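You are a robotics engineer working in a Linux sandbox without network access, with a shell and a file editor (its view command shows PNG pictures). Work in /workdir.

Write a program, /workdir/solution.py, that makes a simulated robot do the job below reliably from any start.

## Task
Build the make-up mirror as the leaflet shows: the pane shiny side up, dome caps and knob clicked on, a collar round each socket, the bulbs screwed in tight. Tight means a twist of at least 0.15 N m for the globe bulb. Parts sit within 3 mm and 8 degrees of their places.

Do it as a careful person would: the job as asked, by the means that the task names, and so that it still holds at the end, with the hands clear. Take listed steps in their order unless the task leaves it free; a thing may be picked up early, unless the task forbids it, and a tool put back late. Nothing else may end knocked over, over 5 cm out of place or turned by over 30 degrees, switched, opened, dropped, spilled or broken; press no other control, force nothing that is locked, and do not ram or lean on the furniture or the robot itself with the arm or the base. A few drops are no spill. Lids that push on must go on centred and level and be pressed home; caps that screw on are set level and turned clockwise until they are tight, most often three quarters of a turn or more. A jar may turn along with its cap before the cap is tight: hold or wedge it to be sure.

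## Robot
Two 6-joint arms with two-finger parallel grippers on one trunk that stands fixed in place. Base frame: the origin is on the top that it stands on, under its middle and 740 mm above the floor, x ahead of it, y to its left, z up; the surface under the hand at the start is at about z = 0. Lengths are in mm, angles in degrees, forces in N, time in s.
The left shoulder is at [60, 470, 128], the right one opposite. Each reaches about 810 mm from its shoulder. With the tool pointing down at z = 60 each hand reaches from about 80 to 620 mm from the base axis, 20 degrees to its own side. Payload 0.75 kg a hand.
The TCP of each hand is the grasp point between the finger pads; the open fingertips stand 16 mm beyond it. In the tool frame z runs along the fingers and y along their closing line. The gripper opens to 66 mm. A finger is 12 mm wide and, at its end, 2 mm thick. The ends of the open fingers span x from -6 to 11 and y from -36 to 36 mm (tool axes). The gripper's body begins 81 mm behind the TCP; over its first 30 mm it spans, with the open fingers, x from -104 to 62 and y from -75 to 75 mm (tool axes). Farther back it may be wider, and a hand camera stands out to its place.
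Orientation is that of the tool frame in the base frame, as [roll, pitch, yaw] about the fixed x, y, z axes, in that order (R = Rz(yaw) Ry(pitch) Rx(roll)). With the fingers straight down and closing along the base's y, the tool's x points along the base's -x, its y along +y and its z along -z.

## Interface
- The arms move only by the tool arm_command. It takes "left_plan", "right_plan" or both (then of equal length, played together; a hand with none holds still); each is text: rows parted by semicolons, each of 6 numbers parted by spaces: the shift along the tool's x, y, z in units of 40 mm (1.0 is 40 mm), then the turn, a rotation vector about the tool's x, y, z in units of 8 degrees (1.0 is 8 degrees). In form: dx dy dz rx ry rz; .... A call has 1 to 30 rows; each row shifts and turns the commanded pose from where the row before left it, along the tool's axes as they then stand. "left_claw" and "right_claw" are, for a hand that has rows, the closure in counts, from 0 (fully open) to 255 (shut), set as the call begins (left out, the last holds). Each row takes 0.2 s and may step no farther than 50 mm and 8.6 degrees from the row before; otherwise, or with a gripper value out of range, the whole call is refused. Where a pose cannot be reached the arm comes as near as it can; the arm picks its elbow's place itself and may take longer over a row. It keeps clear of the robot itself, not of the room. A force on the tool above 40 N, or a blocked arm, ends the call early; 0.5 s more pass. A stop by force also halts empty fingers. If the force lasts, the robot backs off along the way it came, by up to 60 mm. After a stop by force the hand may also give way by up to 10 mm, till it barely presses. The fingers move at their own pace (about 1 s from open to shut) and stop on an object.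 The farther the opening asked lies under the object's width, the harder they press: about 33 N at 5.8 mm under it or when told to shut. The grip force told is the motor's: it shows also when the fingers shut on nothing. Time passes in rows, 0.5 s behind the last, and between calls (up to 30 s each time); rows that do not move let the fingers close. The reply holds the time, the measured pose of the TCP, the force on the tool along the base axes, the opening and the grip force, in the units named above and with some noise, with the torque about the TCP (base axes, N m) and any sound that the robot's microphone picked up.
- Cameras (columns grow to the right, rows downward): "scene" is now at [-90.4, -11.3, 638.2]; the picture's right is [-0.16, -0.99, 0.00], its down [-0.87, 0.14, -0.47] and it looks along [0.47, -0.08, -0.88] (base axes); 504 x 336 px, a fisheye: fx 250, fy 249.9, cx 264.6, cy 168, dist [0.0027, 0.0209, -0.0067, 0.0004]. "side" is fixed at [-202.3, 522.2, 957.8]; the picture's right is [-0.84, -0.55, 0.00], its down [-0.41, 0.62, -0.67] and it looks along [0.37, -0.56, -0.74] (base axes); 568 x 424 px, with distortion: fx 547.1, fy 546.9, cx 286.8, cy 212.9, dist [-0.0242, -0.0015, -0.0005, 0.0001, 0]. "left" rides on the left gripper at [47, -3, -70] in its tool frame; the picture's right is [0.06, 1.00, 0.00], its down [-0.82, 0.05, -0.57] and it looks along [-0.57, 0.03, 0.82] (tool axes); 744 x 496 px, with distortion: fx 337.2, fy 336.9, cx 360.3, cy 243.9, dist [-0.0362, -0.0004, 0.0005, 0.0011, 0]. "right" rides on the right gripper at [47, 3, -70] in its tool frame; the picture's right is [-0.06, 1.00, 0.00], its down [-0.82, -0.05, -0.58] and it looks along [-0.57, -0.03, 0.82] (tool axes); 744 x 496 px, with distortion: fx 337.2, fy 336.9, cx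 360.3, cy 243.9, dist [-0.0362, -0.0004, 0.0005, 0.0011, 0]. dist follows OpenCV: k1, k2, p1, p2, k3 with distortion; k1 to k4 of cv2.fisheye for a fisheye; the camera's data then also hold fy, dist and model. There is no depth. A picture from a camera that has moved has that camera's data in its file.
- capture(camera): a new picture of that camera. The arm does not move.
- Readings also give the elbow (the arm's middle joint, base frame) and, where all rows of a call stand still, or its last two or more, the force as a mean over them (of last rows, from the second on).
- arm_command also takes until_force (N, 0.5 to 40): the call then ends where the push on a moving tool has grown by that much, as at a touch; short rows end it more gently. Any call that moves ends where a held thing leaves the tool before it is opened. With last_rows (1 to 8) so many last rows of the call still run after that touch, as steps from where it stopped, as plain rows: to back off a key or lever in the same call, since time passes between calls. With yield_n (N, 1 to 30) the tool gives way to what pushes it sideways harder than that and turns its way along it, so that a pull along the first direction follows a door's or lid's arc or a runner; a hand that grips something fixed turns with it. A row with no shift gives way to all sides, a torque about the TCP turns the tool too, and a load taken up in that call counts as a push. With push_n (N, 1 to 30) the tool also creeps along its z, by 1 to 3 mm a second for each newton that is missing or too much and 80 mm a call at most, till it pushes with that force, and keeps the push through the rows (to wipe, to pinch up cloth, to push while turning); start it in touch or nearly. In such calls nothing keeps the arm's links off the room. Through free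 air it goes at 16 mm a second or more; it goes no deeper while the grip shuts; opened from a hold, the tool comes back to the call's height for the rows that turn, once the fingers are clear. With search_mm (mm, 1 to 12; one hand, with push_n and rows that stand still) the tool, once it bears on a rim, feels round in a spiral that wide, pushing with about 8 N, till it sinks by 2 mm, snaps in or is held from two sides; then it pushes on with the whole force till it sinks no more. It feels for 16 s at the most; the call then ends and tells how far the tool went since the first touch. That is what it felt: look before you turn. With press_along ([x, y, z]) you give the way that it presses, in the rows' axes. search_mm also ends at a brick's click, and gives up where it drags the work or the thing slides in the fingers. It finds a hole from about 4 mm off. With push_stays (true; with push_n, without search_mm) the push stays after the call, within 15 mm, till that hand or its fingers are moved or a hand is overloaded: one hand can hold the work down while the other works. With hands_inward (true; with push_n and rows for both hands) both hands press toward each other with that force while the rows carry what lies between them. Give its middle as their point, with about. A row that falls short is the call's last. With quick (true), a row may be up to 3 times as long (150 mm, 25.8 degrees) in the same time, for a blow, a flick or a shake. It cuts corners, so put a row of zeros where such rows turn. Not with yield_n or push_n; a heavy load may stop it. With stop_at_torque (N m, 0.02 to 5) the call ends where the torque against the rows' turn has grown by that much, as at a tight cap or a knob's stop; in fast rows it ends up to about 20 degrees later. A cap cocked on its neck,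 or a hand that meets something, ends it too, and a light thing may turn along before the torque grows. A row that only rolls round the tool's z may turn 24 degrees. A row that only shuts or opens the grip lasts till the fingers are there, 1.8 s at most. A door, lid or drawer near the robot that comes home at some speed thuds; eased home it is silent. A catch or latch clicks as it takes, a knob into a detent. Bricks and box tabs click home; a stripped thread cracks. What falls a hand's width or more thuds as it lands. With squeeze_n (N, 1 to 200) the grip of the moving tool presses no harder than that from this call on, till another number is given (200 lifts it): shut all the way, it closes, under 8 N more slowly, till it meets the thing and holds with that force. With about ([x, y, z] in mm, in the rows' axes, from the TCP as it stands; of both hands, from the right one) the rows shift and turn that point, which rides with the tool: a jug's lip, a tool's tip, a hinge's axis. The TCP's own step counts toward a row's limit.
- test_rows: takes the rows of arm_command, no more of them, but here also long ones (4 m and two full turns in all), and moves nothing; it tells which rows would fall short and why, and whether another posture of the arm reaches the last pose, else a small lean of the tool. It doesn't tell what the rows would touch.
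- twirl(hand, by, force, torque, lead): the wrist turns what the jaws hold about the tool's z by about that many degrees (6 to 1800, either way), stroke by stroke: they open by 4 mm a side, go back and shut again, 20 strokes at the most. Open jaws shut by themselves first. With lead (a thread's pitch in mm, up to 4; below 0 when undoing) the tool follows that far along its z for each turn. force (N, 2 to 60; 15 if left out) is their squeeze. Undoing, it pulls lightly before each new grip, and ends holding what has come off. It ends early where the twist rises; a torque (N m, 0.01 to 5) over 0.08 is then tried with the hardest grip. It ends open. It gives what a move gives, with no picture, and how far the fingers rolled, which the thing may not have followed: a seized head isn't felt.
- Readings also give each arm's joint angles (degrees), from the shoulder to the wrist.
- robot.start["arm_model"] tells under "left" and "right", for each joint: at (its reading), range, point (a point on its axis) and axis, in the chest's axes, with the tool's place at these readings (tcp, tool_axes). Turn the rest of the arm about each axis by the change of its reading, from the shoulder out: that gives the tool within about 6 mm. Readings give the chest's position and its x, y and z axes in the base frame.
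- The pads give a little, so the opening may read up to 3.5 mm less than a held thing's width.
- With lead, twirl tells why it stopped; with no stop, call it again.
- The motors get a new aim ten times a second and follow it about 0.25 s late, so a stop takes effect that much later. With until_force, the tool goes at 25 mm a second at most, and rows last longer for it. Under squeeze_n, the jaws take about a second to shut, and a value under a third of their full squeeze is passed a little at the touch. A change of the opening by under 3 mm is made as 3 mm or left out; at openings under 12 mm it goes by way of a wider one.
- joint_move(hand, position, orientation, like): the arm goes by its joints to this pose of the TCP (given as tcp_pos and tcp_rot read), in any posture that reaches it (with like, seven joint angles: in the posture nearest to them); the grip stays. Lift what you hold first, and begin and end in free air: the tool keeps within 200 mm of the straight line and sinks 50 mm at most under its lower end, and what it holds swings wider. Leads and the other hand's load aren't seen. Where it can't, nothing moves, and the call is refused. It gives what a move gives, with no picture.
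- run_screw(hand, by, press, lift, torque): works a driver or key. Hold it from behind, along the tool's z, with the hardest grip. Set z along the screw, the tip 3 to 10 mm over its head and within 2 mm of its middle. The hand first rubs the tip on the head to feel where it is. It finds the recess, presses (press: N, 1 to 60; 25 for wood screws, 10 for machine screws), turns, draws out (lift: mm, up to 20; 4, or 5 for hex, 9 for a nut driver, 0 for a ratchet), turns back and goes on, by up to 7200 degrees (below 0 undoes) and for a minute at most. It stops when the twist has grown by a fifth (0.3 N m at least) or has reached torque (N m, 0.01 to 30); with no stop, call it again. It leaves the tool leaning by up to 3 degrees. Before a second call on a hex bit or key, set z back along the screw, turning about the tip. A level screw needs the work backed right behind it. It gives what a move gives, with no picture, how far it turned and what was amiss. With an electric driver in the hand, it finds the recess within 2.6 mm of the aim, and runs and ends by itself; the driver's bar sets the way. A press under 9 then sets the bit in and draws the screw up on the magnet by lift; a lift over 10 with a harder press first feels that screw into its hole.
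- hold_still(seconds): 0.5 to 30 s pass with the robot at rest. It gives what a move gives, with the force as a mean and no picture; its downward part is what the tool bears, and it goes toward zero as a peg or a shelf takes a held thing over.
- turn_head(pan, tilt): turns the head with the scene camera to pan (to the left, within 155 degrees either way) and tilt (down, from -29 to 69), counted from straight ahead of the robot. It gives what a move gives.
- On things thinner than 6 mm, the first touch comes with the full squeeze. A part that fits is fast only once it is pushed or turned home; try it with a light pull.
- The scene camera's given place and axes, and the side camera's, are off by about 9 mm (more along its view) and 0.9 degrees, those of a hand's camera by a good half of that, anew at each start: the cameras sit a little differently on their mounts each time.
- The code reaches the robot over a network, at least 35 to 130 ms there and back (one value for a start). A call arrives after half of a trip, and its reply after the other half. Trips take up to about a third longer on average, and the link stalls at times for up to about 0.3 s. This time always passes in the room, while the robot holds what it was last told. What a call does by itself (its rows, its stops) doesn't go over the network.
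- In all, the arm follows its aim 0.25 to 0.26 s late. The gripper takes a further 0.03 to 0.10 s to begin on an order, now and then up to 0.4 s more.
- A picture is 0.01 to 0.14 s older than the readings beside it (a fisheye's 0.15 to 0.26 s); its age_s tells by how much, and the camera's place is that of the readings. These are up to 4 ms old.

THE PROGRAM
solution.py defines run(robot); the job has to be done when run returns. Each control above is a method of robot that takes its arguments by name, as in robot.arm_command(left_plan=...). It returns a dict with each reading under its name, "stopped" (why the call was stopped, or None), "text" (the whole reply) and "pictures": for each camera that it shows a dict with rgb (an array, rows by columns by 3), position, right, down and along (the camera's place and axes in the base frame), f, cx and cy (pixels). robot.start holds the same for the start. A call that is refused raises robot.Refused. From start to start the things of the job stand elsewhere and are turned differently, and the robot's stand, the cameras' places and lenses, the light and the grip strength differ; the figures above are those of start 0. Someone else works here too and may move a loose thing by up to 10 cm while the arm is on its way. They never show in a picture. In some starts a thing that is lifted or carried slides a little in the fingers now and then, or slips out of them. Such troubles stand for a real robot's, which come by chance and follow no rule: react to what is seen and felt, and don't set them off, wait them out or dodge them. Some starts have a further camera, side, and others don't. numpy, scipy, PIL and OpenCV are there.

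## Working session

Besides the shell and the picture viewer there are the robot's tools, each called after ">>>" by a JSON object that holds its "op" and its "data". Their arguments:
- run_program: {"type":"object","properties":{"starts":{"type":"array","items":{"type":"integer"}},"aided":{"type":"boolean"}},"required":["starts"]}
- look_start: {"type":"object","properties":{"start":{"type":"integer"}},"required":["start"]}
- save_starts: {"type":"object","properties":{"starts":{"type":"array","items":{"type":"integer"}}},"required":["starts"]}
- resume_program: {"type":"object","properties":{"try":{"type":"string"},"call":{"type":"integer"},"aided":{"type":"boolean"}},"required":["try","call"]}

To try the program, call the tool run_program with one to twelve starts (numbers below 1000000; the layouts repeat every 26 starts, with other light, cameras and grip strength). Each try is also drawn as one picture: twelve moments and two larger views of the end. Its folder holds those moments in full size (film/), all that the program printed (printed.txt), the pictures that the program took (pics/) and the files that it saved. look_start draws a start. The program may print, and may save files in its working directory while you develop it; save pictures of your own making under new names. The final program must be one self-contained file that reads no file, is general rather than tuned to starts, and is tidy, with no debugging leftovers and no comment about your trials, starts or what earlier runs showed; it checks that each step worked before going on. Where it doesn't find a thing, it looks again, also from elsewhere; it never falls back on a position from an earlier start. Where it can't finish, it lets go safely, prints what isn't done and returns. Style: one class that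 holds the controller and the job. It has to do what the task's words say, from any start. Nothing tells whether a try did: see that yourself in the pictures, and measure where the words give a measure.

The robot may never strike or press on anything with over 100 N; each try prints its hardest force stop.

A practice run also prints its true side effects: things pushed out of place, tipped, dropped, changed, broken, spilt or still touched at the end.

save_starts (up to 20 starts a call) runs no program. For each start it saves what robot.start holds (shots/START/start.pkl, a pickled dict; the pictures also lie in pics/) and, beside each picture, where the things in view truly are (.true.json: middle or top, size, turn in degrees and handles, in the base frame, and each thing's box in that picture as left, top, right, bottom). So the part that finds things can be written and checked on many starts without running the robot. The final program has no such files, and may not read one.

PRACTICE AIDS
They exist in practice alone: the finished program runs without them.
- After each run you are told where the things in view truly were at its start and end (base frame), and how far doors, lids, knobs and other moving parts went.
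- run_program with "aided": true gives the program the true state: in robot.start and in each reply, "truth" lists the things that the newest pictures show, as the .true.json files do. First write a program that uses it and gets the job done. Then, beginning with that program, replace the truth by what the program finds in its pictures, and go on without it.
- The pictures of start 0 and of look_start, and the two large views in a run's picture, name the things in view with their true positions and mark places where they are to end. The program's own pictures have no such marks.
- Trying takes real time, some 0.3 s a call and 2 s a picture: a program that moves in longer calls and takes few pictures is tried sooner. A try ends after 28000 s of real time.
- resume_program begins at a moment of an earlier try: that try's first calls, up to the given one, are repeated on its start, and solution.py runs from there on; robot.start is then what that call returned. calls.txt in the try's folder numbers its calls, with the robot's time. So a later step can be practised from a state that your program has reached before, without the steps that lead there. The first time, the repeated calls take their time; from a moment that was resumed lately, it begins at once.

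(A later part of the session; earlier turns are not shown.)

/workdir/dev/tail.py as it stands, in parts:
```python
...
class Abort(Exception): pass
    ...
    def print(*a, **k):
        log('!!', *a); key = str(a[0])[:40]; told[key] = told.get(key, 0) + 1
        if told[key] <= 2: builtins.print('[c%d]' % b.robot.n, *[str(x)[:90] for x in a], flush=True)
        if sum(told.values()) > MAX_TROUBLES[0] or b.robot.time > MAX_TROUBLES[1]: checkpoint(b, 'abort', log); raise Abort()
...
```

>>> {"op": "run_program", "data": {"starts": [159,160,161,162,163,164,165,166,167,168,169,170]}}

```text
start 159: the program ran to its end; ended at 1654 s after 871 calls; force stops 0; side effects: none; picture: runs/041_start159/film.png
truly, at the start (base frame, mm): mirror frame middle [317.0, 82.0, 31.0], turned -90.0 degrees; mirror pane middle [388.0, 436.0, 33.0], turned -90.0 degrees; socket collar middle [240.0, -228.0, 8.0], turned 172.0 degrees; socket collar middle [494.0, -393.0, 8.0], turned -168.0 degrees; socket collar middle [179.0, -198.0, 8.0], turned 38.0 degrees; socket collar middle [19.0, -219.0, 8.0], turned -42.0 degrees; socket collar middle [261.0, -158.0, 8.0], turned 74.0 degrees; socket collar middle [193.0, -328.0, 8.0], turned -140.0 degrees; dome cap middle [228.0, 397.0, 8.0], turned 82.0 degrees; dome cap middle [59.0, 245.0, 8.0], turned -20.0 degrees; dome cap middle [172.0, 337.0, 8.0], turned 158.0 degrees; dimmer knob middle [286.0, 306.0, 9.0], turned 57.0 degrees; globe bulb middle [99.0, -8.0, 18.0], turned -114.0 degrees; globe bulb middle [370.0, -376.0, 18.0], turned 119.0 degrees; globe bulb middle [94.0, -291.0, 18.0], turned 45.0 degrees; globe bulb middle [417.0, -146.0, 48.0], turned -90.0 degrees
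truly, at the end (base frame, mm): mirror frame middle [316.0, 82.0, 31.0], turned -90.0 degrees; mirror pane middle [334.0, 83.0, 51.0], turned -90.0 degrees; socket collar middle [396.0, -48.0, 40.0], turned 160.0 degrees; socket collar middle [315.0, -48.0, 40.0], turned -116.0 degrees; socket collar middle [237.0, 213.0, 40.0], turned -83.0 degrees; socket collar middle [398.0, 211.0, 40.0], turned -9.0 degrees; socket collar middle [236.0, -47.0, 40.0], turned 62.0 degrees; socket collar middle [317.0, 212.0, 40.0], turned -98.0 degrees; dome cap middle [264.0, 149.0, 61.0], turned 73.0 degrees; dome cap middle [263.0, 17.0, 61.0], turned 81.0 degrees; dome cap middle [406.0, 148.0, 61.0], turned -161.0 degrees; dimmer knob middle [218.0, 83.0, 44.0], turned -22.0 degrees; globe bulb middle [237.0, 213.0, 74.0], turned -81.0 degrees; globe bulb middle [316.0, -48.0, 74.0], turned -114.0 degrees; globe bulb middle [317.0, 212.0, 74.0], turned -80.0 degrees; globe bulb middle [396.0, -48.0, 74.0], turned -77.0 degrees
[c313] the right arm stays 14 mm off its goal
[c365] the collar is no longer where it was
[c871] The mirror is built.

start 160: the program ran to its end; ended at 1339 s after 721 calls; force stops 0; side effects: none; picture: runs/041_start160/film.png
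truly, at the start (base frame, mm): mirror frame middle [345.0, 150.0, 31.0], turned -90.0 degrees; mirror pane middle [317.0, 493.0, 33.0], turned -101.0 degrees; socket collar middle [294.0, -247.0, 8.0], turned 96.0 degrees; socket collar middle [312.0, -167.0, 8.0], turned -152.0 degrees; socket collar middle [480.0, -328.0, 8.0], turned -178.0 degrees; socket collar middle [399.0, -358.0, 8.0], turned -84.0 degrees; socket collar middle [164.0, -1.0, 8.0], turned -179.0 degrees; socket collar middle [306.0, -87.0, 8.0], turned 90.0 degrees; dome cap middle [523.0, 294.0, 8.0], turned 104.0 degrees; dome cap middle [165.0, 337.0, 8.0], turned 152.0 degrees; dome cap middle [521.0, 346.0, 8.0], turned 177.0 degrees; dome cap middle [173.0, 595.0, 8.0], turned 90.0 degrees; dimmer knob middle [181.0, 231.0, 9.0], turned -69.0 degrees; globe bulb middle [219.0, -301.0, 18.0], turned -24.0 degrees; globe bulb middle [560.0, -131.0, 18.0], turned -115.0 degrees; globe bulb middle [170.0, -177.0, 18.0], turned 176.0 degrees
truly, at the end (base frame, mm): mirror frame middle [345.0, 151.0, 31.0], turned -90.0 degrees; mirror pane middle [362.0, 152.0, 51.0], turned -90.0 degrees; socket collar middle [265.0, 280.0, 40.0], turned 176.0 degrees; socket collar middle [265.0, 21.0, 40.0], turned -153.0 degrees; socket collar middle [426.0, 21.0, 40.0], turned -137.0 degrees; socket collar middle [345.0, 280.0, 40.0], turned 33.0 degrees; socket collar middle [425.0, 280.0, 40.0], turned -150.0 degrees; socket collar middle [346.0, 21.0, 40.0], turned 108.0 degrees; dome cap middle [434.0, 85.0, 61.0], turned 74.0 degrees; dome cap middle [292.0, 217.0, 61.0], turned 153.0 degrees; dome cap middle [434.0, 217.0, 61.0], turned 158.0 degrees; dome cap middle [292.0, 85.0, 61.0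], turned 30.0 degrees; dimmer knob middle [247.0, 151.0, 44.0], turned -69.0 degrees; globe bulb middle [265.0, 281.0, 74.0], turned -57.0 degrees; globe bulb middle [345.0, 281.0, 74.0], turned -89.0 degrees; globe bulb middle [345.0, 21.0, 74.0], turned -86.0 degrees
[c721] The mirror is built.

start 161: the program ran to its end; ended at 1282 s after 672 calls; force stops 0; side effects: none; picture: runs/041_start161/film.png
truly, at the start (base frame, mm): mirror frame middle [347.0, 41.0, 31.0], turned -88.0 degrees; mirror pane middle [467.0, 386.0, 33.0], turned -80.0 degrees; socket collar middle [74.0, -208.0, 8.0], turned 94.0 degrees; socket collar middle [137.0, -196.0, 8.0], turned -93.0 degrees; socket collar middle [234.0, -279.0, 8.0], turned -85.0 degrees; socket collar middle [652.0, -247.0, 8.0], turned 81.0 degrees; socket collar middle [149.0, -369.0, 8.0], turned -31.0 degrees; socket collar middle [76.0, -63.0, 8.0], turned -22.0 degrees; dome cap middle [209.0, 249.0, 8.0], turned -105.0 degrees; dome cap middle [504.0, 249.0, 8.0], turned 30.0 degrees; dome cap middle [124.0, 330.0, 8.0], turned -40.0 degrees; dome cap middle [154.0, 104.0, 8.0], turned 135.0 degrees; dimmer knob middle [277.0, 465.0, 9.0], turned 146.0 degrees; globe bulb middle [311.0, -247.0, 18.0], turned -83.0 degrees; globe bulb middle [262.0, -455.0, 18.0], turned -156.0 degrees; globe bulb middle [489.0, -421.0, 18.0], turned -1.0 degrees
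truly, at the end (base frame, mm): mirror frame middle [346.0, 41.0, 31.0], turned -87.0 degrees; mirror pane middle [364.0, 42.0, 51.0], turned -87.0 degrees; socket collar middle [261.0, 168.0, 40.0], turned -14.0 degrees; socket collar middle [352.0, -88.0, 40.0], turned -133.0 degrees; socket collar middle [273.0, -92.0, 40.0], turned -75.0 degrees; socket collar middle [432.0, -85.0, 40.0], turned 82.0 degrees; socket collar middle [340.0, 171.0, 40.0], turned 151.0 degrees; socket collar middle [420.0, 174.0, 40.0], turned -3.0 degrees; dome cap middle [290.0, 105.0, 61.0], turned -105.0 degrees; dome cap middle [432.0, 111.0, 61.0], turned 9.0 degrees; dome cap middle [438.0, -21.0, 61.0], turned 129.0 degrees; dome cap middle [296.0, -27.0, 61.0], turned -154.0 degrees; dimmer knob middle [248.0, 37.0, 44.0], turned 26.0 degrees; globe bulb middle [420.0, 174.0, 74.0], turned -96.0 degrees; globe bulb middle [261.0, 167.0, 74.0], turned -82.0 degrees; globe bulb middle [340.0, 171.0, 74.0], turned -94.0 degrees
[c289] the right arm stays 4 mm off its goal
[c672] The mirror is built.

start 162: the program ran to its end; ended at 1378 s after 725 calls; force stops 0; side effects: none; picture: runs/041_start162/film.png
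truly, at the start (base frame, mm): mirror frame middle [345.0, 50.0, 31.0], turned -90.0 degrees; mirror pane middle [415.0, 349.0, 33.0], turned -74.0 degrees; socket collar middle [86.0, -333.0, 8.0], turned -109.0 degrees; socket collar middle [256.0, -173.0, 8.0], turned -25.0 degrees; socket collar middle [159.0, -312.0, 8.0], turned -91.0 degrees; socket collar middle [82.0, -105.0, 8.0], turned 63.0 degrees; socket collar middle [220.0, -270.0, 8.0], turned 169.0 degrees; socket collar middle [268.0, -442.0, 8.0], turned -78.0 degrees; dome cap middle [124.0, 303.0, 8.0], turned 8.0 degrees; dome cap middle [358.0, 253.0, 8.0], turned -151.0 degrees; dome cap middle [530.0, 171.0, 8.0], turned -19.0 degrees; dome cap middle [330.0, 486.0, 8.0], turned -158.0 degrees; dimmer knob middle [507.0, 251.0, 9.0], turned -17.0 degrees; globe bulb middle [321.0, -215.0, 18.0], turned -114.0 degrees; globe bulb middle [625.0, -304.0, 18.0], turned 107.0 degrees; globe bulb middle [96.0, -238.0, 18.0], turned -73.0 degrees
truly, at the end (base frame, mm): mirror frame middle [345.0, 50.0, 31.0], turned -90.0 degrees; mirror pane middle [364.0, 51.0, 51.0], turned -90.0 degrees; socket collar middle [426.0, 180.0, 40.0], turned -128.0 degrees; socket collar middle [266.0, -79.0, 40.0], turned -25.0 degrees; socket collar middle [265.0, 181.0, 40.0], turned 129.0 degrees; socket collar middle [346.0, 180.0, 40.0], turned 52.0 degrees; socket collar middle [345.0, -80.0, 40.0], turned 168.0 degrees; socket collar middle [425.0, -79.0, 40.0], turned -47.0 degrees; dome cap middle [292.0, -16.0, 61.0], turned 78.0 degrees; dome cap middle [434.0, -16.0, 61.0], turned -92.0 degrees; dome cap middle [434.0, 116.0, 61.0], turned -25.0 degrees; dome cap middle [292.0, 116.0, 61.0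], turned 146.0 degrees; dimmer knob middle [247.0, 50.0, 44.0], turned -27.0 degrees; globe bulb middle [425.0, -80.0, 74.0], turned -127.0 degrees; globe bulb middle [345.0, -80.0, 74.0], turned -153.0 degrees; globe bulb middle [345.0, 180.0, 74.0], turned -103.0 degrees
[c382] the right arm stays 4 mm off its goal
[c725] The mirror is built.

start 163: the program ran to its end; ended at 1433 s after 764 calls; force stops 0; side effects: none; picture: runs/041_start163/film.png
truly, at the start (base frame, mm): mirror frame middle [345.0, 50.0, 31.0], turned -90.0 degrees; mirror pane middle [471.0, 371.0, 33.0], turned -87.0 degrees; socket collar middle [290.0, -328.0, 8.0], turned -82.0 degrees; socket collar middle [153.0, -44.0, 8.0], turned -93.0 degrees; socket collar middle [350.0, -433.0, 8.0], turned 33.0 degrees; socket collar middle [222.0, -444.0, 8.0], turned -8.0 degrees; socket collar middle [208.0, -180.0, 8.0], turned -171.0 degrees; socket collar middle [26.0, -144.0, 8.0], turned 61.0 degrees; dome cap middle [94.0, 35.0, 8.0], turned -54.0 degrees; dome cap middle [150.0, 144.0, 8.0], turned 27.0 degrees; dome cap middle [228.0, 418.0, 8.0], turned -33.0 degrees; dome cap middle [282.0, 534.0, 8.0], turned -53.0 degrees; dimmer knob middle [354.0, 505.0, 9.0], turned 30.0 degrees; globe bulb middle [523.0, -221.0, 18.0], turned 85.0 degrees; globe bulb middle [393.0, -270.0, 48.0], turned -90.0 degrees; globe bulb middle [615.0, -262.0, 18.0], turned -171.0 degrees
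truly, at the end (base frame, mm): mirror frame middle [345.0, 50.0, 31.0], turned -90.0 degrees; mirror pane middle [363.0, 51.0, 51.0], turned -90.0 degrees; socket collar middle [265.0, -80.0, 40.0], turned -52.0 degrees; socket collar middle [266.0, 180.0, 40.0], turned -133.0 degrees; socket collar middle [425.0, -80.0, 40.0], turned 73.0 degrees; socket collar middle [346.0, 180.0, 40.0], turned -87.0 degrees; socket collar middle [345.0, -79.0, 40.0], turned 179.0 degrees; socket collar middle [426.0, 180.0, 40.0], turned 42.0 degrees; dome cap middle [434.0, -16.0, 61.0], turned 68.0 degrees; dome cap middle [434.0, 116.0, 61.0], turned 112.0 degrees; dome cap middle [292.0, -16.0, 61.0], turned 165.0 degrees; dome cap middle [292.0, 116.0, 61.0], turned -123.0 degrees; dimmer knob middle [247.0, 50.0, 44.0], turned 34.0 degrees; globe bulb middle [425.0, 180.0, 74.0], turned -160.0 degrees; globe bulb middle [265.0, -80.0, 74.0], turned -74.0 degrees; globe bulb middle [345.0, 180.0, 74.0], turned -99.0 degrees
[c213] the knob is no longer where it was
[c764] The mirror is built.

start 164: the program ran to its end; ended at 1339 s after 733 calls; force stops 0; side effects: none; picture: runs/041_start164/film.png
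truly, at the start (base frame, mm): mirror frame middle [345.0, 150.0, 31.0], turned -90.0 degrees; mirror pane middle [394.0, 491.0, 33.0], turned -70.0 degrees; socket collar middle [298.0, -87.0, 8.0], turned 121.0 degrees; socket collar middle [282.0, -233.0, 8.0], turned 3.0 degrees; socket collar middle [289.0, -161.0, 8.0], turned 139.0 degrees; socket collar middle [132.0, -161.0, 8.0], turned -93.0 degrees; socket collar middle [329.0, -381.0, 8.0], turned -170.0 degrees; socket collar middle [259.0, -345.0, 8.0], turned -130.0 degrees; dome cap middle [158.0, 220.0, 8.0], turned 128.0 degrees; dome cap middle [156.0, 259.0, 8.0], turned -104.0 degrees; dome cap middle [188.0, 403.0, 8.0], turned -50.0 degrees; dome cap middle [242.0, 449.0, 8.0], turned -156.0 degrees; dimmer knob middle [172.0, 170.0, 9.0], turned 73.0 degrees; globe bulb middle [532.0, -133.0, 18.0], turned -91.0 degrees; globe bulb middle [135.0, 15.0, 18.0], turned 109.0 degrees; globe bulb middle [400.0, -316.0, 18.0], turned 5.0 degrees
truly, at the end (base frame, mm): mirror frame middle [345.0, 151.0, 31.0], turned -90.0 degrees; mirror pane middle [363.0, 152.0, 51.0], turned -90.0 degrees; socket collar middle [265.0, 21.0, 40.0], turned 122.0 degrees; socket collar middle [425.0, 21.0, 40.0], turned 174.0 degrees; socket collar middle [345.0, 20.0, 40.0], turned 139.0 degrees; socket collar middle [265.0, 280.0, 40.0], turned 158.0 degrees; socket collar middle [424.0, 281.0, 40.0], turned -28.0 degrees; socket collar middle [345.0, 280.0, 40.0], turned -12.0 degrees; dome cap middle [292.0, 85.0, 61.0], turned 139.0 degrees; dome cap middle [292.0, 217.0, 61.0], turned -86.0 degrees; dome cap middle [434.0, 85.0, 61.0], turned 100.0 degrees; dome cap middle [434.0, 217.0, 61.0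], turned 173.0 degrees; dimmer knob middle [247.0, 150.0, 44.0], turned 63.0 degrees; globe bulb middle [265.0, 281.0, 74.0], turned 49.0 degrees; globe bulb middle [345.0, 21.0, 74.0], turned -115.0 degrees; globe bulb middle [425.0, 281.0, 74.0], turned -37.0 degrees
[c733] The mirror is built.

start 165: the program ran to its end; ended at 1265 s after 671 calls; force stops 0; side effects: none; picture: runs/041_start165/film.png
truly, at the start (base frame, mm): mirror frame middle [346.0, -27.0, 31.0], turned -88.0 degrees; mirror pane middle [369.0, 302.0, 33.0], turned -79.0 degrees; socket collar middle [161.0, -153.0, 8.0], turned -11.0 degrees; socket collar middle [239.0, -293.0, 8.0], turned 127.0 degrees; socket collar middle [232.0, -508.0, 8.0], turned -91.0 degrees; socket collar middle [103.0, -217.0, 8.0], turned -122.0 degrees; socket collar middle [83.0, -334.0, 8.0], turned -155.0 degrees; socket collar middle [320.0, -502.0, 8.0], turned 50.0 degrees; dome cap middle [228.0, 296.0, 8.0], turned 85.0 degrees; dome cap middle [132.0, 132.0, 8.0], turned 131.0 degrees; dome cap middle [44.0, 122.0, 8.0], turned -154.0 degrees; dome cap middle [183.0, 98.0, 8.0], turned -102.0 degrees; dimmer knob middle [202.0, 382.0, 9.0], turned 53.0 degrees; globe bulb middle [589.0, -399.0, 18.0], turned -180.0 degrees; globe bulb middle [393.0, -370.0, 48.0], turned -90.0 degrees; globe bulb middle [417.0, -555.0, 18.0], turned -132.0 degrees
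truly, at the end (base frame, mm): mirror frame middle [346.0, -28.0, 31.0], turned -89.0 degrees; mirror pane middle [364.0, -26.0, 51.0], turned -89.0 degrees; socket collar middle [428.0, -156.0, 40.0], turned -72.0 degrees; socket collar middle [268.0, -160.0, 40.0], turned 137.0 degrees; socket collar middle [343.0, 102.0, 40.0], turned 108.0 degrees; socket collar middle [263.0, 101.0, 40.0], turned 128.0 degrees; socket collar middle [423.0, 105.0, 40.0], turned 34.0 degrees; socket collar middle [349.0, -158.0, 40.0], turned 100.0 degrees; dome cap middle [291.0, 37.0, 61.0], turned 74.0 degrees; dome cap middle [433.0, 40.0, 61.0], turned -112.0 degrees; dome cap middle [436.0, -92.0, 61.0], turned -75.0 degrees; dome cap middle [294.0, -95.0, 61.0], turned -3.0 degrees; dimmer knob middle [248.0, -30.0, 44.0], turned 62.0 degrees; globe bulb middle [423.0, 104.0, 74.0], turned -113.0 degrees; globe bulb middle [269.0, -160.0, 74.0], turned -74.0 degrees; globe bulb middle [343.0, 102.0, 74.0], turned -108.0 degrees
[c671] The mirror is built.

start 166: the program ran to its end; ended at 1477 s after 792 calls; force stops 0; side effects: none; picture: runs/041_start166/film.png
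truly, at the start (base frame, mm): mirror frame middle [317.0, 181.0, 31.0], turned -90.0 degrees; mirror pane middle [467.0, 465.0, 33.0], turned -88.0 degrees; socket collar middle [311.0, -171.0, 8.0], turned -109.0 degrees; socket collar middle [138.0, -3.0, 8.0], turned -16.0 degrees; socket collar middle [175.0, -334.0, 8.0], turned -139.0 degrees; socket collar middle [291.0, -101.0, 8.0], turned 135.0 degrees; socket collar middle [500.0, -15.0, 8.0], turned 76.0 degrees; socket collar middle [141.0, -85.0, 8.0], turned 126.0 degrees; dome cap middle [98.0, 172.0, 8.0], turned -18.0 degrees; dome cap middle [504.0, 361.0, 8.0], turned -56.0 degrees; dome cap middle [461.0, 614.0, 8.0], turned 147.0 degrees; dome cap middle [382.0, 603.0, 8.0], turned 176.0 degrees; dimmer knob middle [141.0, 298.0, 9.0], turned 82.0 degrees; globe bulb middle [393.0, -96.0, 48.0], turned -90.0 degrees; globe bulb middle [269.0, -255.0, 18.0], turned -158.0 degrees; globe bulb middle [691.0, -275.0, 18.0], turned -6.0 degrees
truly, at the end (base frame, mm): mirror frame middle [317.0, 180.0, 31.0], turned -90.0 degrees; mirror pane middle [336.0, 181.0, 51.0], turned -90.0 degrees; socket collar middle [317.0, 51.0, 40.0], turned -19.0 degrees; socket collar middle [398.0, 310.0, 40.0], turned 86.0 degrees; socket collar middle [238.0, 311.0, 40.0], turned -40.0 degrees; socket collar middle [237.0, 50.0, 40.0], turned -165.0 degrees; socket collar middle [317.0, 311.0, 40.0], turned 97.0 degrees; socket collar middle [397.0, 51.0, 40.0], turned -14.0 degrees; dome cap middle [264.0, 115.0, 61.0], turned -48.0 degrees; dome cap middle [406.0, 246.0, 61.0], turned -77.0 degrees; dome cap middle [264.0, 247.0, 61.0], turned 92.0 degrees; dome cap middle [406.0, 114.0, 61.0],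 turned 118.0 degrees; dimmer knob middle [219.0, 181.0, 44.0], turned 93.0 degrees; globe bulb middle [237.0, 51.0, 74.0], turned -96.0 degrees; globe bulb middle [317.0, 50.0, 74.0], turned -117.0 degrees; globe bulb middle [397.0, 50.0, 74.0], turned -74.0 degrees
[c106] the dome cap is no longer where it was
[c299] the left arm was stopped: stopped in row 5 (left hand): the held thing left the tool; the 
[c792] The mirror is built.

start 167: the program ran to its end; ended at 1372 s after 725 calls; force stops 0; side effects: none; picture: runs/041_start167/film.png
truly, at the start (base frame, mm): mirror frame middle [298.0, 9.0, 31.0], turned -8.0 degrees; mirror pane middle [436.0, 373.0, 33.0], turned -99.0 degrees; socket collar middle [310.0, -219.0, 8.0], turned 19.0 degrees; socket collar middle [174.0, -345.0, 8.0], turned -22.0 degrees; socket collar middle [236.0, -288.0, 8.0], turned 22.0 degrees; socket collar middle [233.0, -197.0, 8.0], turned 40.0 degrees; socket collar middle [532.0, -347.0, 8.0], turned 160.0 degrees; socket collar middle [239.0, -459.0, 8.0], turned -90.0 degrees; dome cap middle [453.0, 191.0, 8.0], turned 17.0 degrees; dome cap middle [241.0, 195.0, 8.0], turned -152.0 degrees; dome cap middle [198.0, 253.0, 8.0], turned -32.0 degrees; dome cap middle [150.0, 325.0, 8.0], turned -105.0 degrees; dimmer knob middle [295.0, 455.0, 9.0], turned 22.0 degrees; globe bulb middle [431.0, -473.0, 18.0], turned -78.0 degrees; globe bulb middle [385.0, -268.0, 48.0], turned -91.0 degrees; globe bulb middle [554.0, -436.0, 18.0], turned 52.0 degrees
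truly, at the end (base frame, mm): mirror frame middle [299.0, 11.0, 31.0], turned -8.0 degrees; mirror pane middle [302.0, 29.0, 51.0], turned 172.0 degrees; socket collar middle [417.0, -87.0, 40.0], turned 20.0 degrees; socket collar middle [171.0, 29.0, 40.0], turned -121.0 degrees; socket collar middle [439.0, 73.0, 40.0], turned -138.0 degrees; socket collar middle [180.0, 108.0, 40.0], turned -69.0 degrees; socket collar middle [159.0, -51.0, 40.0], turned -170.0 degrees; socket collar middle [428.0, -7.0, 40.0], turned 71.0 degrees; dome cap middle [377.0, 90.0, 61.0], turned -3.0 degrees; dome cap middle [246.0, 108.0, 61.0], turned -161.0 degrees; dome cap middle [226.0, -33.0, 61.0], turned 58.0 degrees; dome cap middle [357.0, -51.0, 61.0], turned 95.0 degrees; dimmer knob middle [286.0, -87.0, 44.0], turned 82.0 degrees; globe bulb middle [439.0, 72.0, 74.0], turned -121.0 degrees; globe bulb middle [159.0, -51.0, 74.0], turned -44.0 degrees; globe bulb middle [181.0, 108.0, 74.0], turned -120.0 degrees
[c441] the right arm stays 7 mm off its goal
[c449] the right arm stays 14 mm off its goal
[c725] The mirror is built.

start 168: the program ran to its end; ended at 1365 s after 753 calls; force stops 0; side effects: none; picture: runs/041_start168/film.png
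truly, at the start (base frame, mm): mirror frame middle [337.0, 148.0, 31.0], turned -91.0 degrees; mirror pane middle [462.0, 492.0, 33.0], turned -93.0 degrees; socket collar middle [215.0, -182.0, 8.0], turned 159.0 degrees; socket collar middle [686.0, -235.0, 8.0], turned 117.0 degrees; socket collar middle [315.0, -168.0, 8.0], turned 105.0 degrees; socket collar middle [370.0, -350.0, 8.0], turned 3.0 degrees; socket collar middle [128.0, 33.0, 8.0], turned -120.0 degrees; socket collar middle [310.0, -110.0, 8.0], turned -101.0 degrees; dome cap middle [327.0, 466.0, 8.0], turned 37.0 degrees; dome cap middle [265.0, 477.0, 8.0], turned -94.0 degrees; dome cap middle [220.0, 539.0, 8.0], turned -11.0 degrees; dome cap middle [486.0, 359.0, 8.0], turned -60.0 degrees; dimmer knob middle [335.0, 398.0, 9.0], turned -31.0 degrees; globe bulb middle [393.0, -96.0, 48.0], turned -90.0 degrees; globe bulb middle [83.0, -268.0, 18.0], turned -167.0 degrees; globe bulb middle [266.0, -356.0, 18.0], turned 12.0 degrees
truly, at the end (base frame, mm): mirror frame middle [336.0, 148.0, 31.0], turned -91.0 degrees; mirror pane middle [354.0, 149.0, 51.0], turned -91.0 degrees; socket collar middle [414.0, 18.0, 40.0], turned 155.0 degrees; socket collar middle [418.0, 276.0, 40.0], turned 1.0 degrees; socket collar middle [257.0, 279.0, 40.0], turned -84.0 degrees; socket collar middle [254.0, 19.0, 40.0], turned 52.0 degrees; socket collar middle [337.0, 278.0, 40.0], turned -114.0 degrees; socket collar middle [334.0, 19.0, 40.0], turned -101.0 degrees; dome cap middle [284.0, 215.0, 61.0], turned -14.0 degrees; dome cap middle [282.0, 83.0, 61.0], turned -154.0 degrees; dome cap middle [424.0, 81.0, 61.0], turned -160.0 degrees; dome cap middle [426.0, 213.0, 61.0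], turned -80.0 degrees; dimmer knob middle [238.0, 150.0, 44.0], turned -80.0 degrees; globe bulb middle [414.0, 17.0, 74.0], turned 66.0 degrees; globe bulb middle [418.0, 277.0, 74.0], turned -68.0 degrees; globe bulb middle [258.0, 279.0, 74.0], turned -62.0 degrees
[c753] The mirror is built.

start 169: the program ran to its end; ended at 1543 s after 811 calls; force stops 0; side effects: none; picture: runs/041_start169/film.png
truly, at the start (base frame, mm): mirror frame middle [302.0, 98.0, 31.0], turned 83.0 degrees; mirror pane middle [336.0, 396.0, 33.0], turned -90.0 degrees; socket collar middle [70.0, -257.0, 8.0], turned -156.0 degrees; socket collar middle [107.0, -125.0, 8.0], turned -130.0 degrees; socket collar middle [260.0, -436.0, 8.0], turned -133.0 degrees; socket collar middle [74.0, -337.0, 8.0], turned 21.0 degrees; socket collar middle [276.0, -165.0, 8.0], turned 22.0 degrees; socket collar middle [117.0, -195.0, 8.0], turned -102.0 degrees; dome cap middle [123.0, 266.0, 8.0], turned -79.0 degrees; dome cap middle [73.0, 112.0, 8.0], turned -133.0 degrees; dome cap middle [223.0, 524.0, 8.0], turned 120.0 degrees; dimmer knob middle [22.0, 340.0, 9.0], turned -4.0 degrees; globe bulb middle [591.0, -227.0, 18.0], turned 20.0 degrees; globe bulb middle [193.0, -168.0, 18.0], turned 105.0 degrees; globe bulb middle [563.0, -371.0, 18.0], turned -47.0 degrees; globe bulb middle [473.0, -182.0, 18.0], turned 84.0 degrees
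truly, at the end (base frame, mm): mirror frame middle [302.0, 99.0, 31.0], turned 82.0 degrees; mirror pane middle [284.0, 102.0, 51.0], turned -98.0 degrees; socket collar middle [320.0, 227.0, 40.0], turned 175.0 degrees; socket collar middle [400.0, 217.0, 40.0], turned -160.0 degrees; socket collar middle [364.0, -42.0, 40.0], turned -63.0 degrees; socket collar middle [240.0, 238.0, 40.0], turned -32.0 degrees; socket collar middle [285.0, -31.0, 40.0], turned 53.0 degrees; socket collar middle [206.0, -19.0, 40.0], turned -142.0 degrees; dome cap middle [205.0, 45.0, 61.0], turned -90.0 degrees; dome cap middle [223.0, 176.0, 61.0], turned -51.0 degrees; dome cap middle [346.0, 26.0, 61.0], turned -33.0 degrees; dome cap middle [364.0, 157.0, 61.0], turned 88.0 degrees; dimmer knob middle [399.0, 86.0, 44.0], turned 34.0 degrees; globe bulb middle [320.0, 227.0, 74.0], turned -163.0 degrees; globe bulb middle [399.0, 217.0, 74.0], turned 145.0 degrees; globe bulb middle [364.0, -41.0, 74.0], turned -40.0 degrees
[c142] the dome cap is no longer where it was
[c320] the left arm stays 3 mm off its goal
[c811] The mirror is built.

start 170: the program ran to its end; ended at 1432 s after 796 calls; force stops 0; side effects: none; picture: runs/041_start170/film.png
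truly, at the start (base frame, mm): mirror frame middle [375.0, 165.0, 31.0], turned 99.0 degrees; mirror pane middle [507.0, 475.0, 33.0], turned -82.0 degrees; socket collar middle [315.0, -112.0, 8.0], turned 137.0 degrees; socket collar middle [551.0, -113.0, 8.0], turned 166.0 degrees; socket collar middle [162.0, -256.0, 8.0], turned -99.0 degrees; socket collar middle [432.0, -353.0, 8.0], turned 45.0 degrees; socket collar middle [149.0, -179.0, 8.0], turned -122.0 degrees; socket collar middle [177.0, -22.0, 8.0], turned 163.0 degrees; dome cap middle [319.0, 665.0, 8.0], turned -173.0 degrees; dome cap middle [117.0, 252.0, 8.0], turned -29.0 degrees; dome cap middle [108.0, 95.0, 8.0], turned 158.0 degrees; dome cap middle [297.0, 430.0, 8.0], turned 155.0 degrees; dimmer knob middle [303.0, 577.0, 9.0], turned 173.0 degrees; globe bulb middle [606.0, -251.0, 18.0], turned -89.0 degrees; globe bulb middle [230.0, -140.0, 18.0], turned -76.0 degrees; globe bulb middle [310.0, -255.0, 18.0], turned -79.0 degrees
truly, at the end (base frame, mm): mirror frame middle [374.0, 166.0, 31.0], turned 99.0 degrees; mirror pane middle [357.0, 164.0, 51.0], turned -81.0 degrees; socket collar middle [396.0, 38.0, 40.0], turned 5.0 degrees; socket collar middle [274.0, 281.0, 40.0], turned -123.0 degrees; socket collar middle [354.0, 294.0, 40.0], turned 14.0 degrees; socket collar middle [317.0, 25.0, 40.0], turned 99.0 degrees; socket collar middle [432.0, 307.0, 40.0], turned -142.0 degrees; socket collar middle [475.0, 51.0, 40.0], turned -117.0 degrees; dome cap middle [416.0, 240.0, 61.0], turned 116.0 degrees; dome cap middle [437.0, 110.0, 61.0], turned -102.0 degrees; dome cap middle [276.0, 217.0, 61.0], turned 116.0 degrees; dimmer knob middle [471.0, 182.0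, 44.0], turned 22.0 degrees; globe bulb middle [432.0, 307.0, 74.0], turned -42.0 degrees; globe bulb middle [274.0, 281.0, 74.0], turned -50.0 degrees; globe bulb middle [474.0, 51.0, 74.0], turned -138.0 degrees; globe bulb middle [395.0, 38.0, 74.0], turned -72.0 degrees
[c796] The mirror is built.
```

```bash
cd /workdir; cp -r src src_v7; ls runs/041_start159 runs/041_start159/film; python -c "
from PIL import Image
im=Image.open('runs/041_start159/film.png'); print(im.size)"
```

```text
runs/041_start159:
calls.txt
film
film.png
log.pkl
pics
printed.txt
solution.py
step0.ck
step1.ck
step2.ck
step3.ck
step4.ck
step5.ck
step6.ck
trace.txt

runs/041_start159/film:
00_0s.png
01_50s.png
02_102s.png
03_169s.png
04_264s.png
05_408s.png
06_563s.png
07_734s.png
08_907s.png
09_1124s.png
10_1382s.png
11_1654s.png
(1280, 1000)
```

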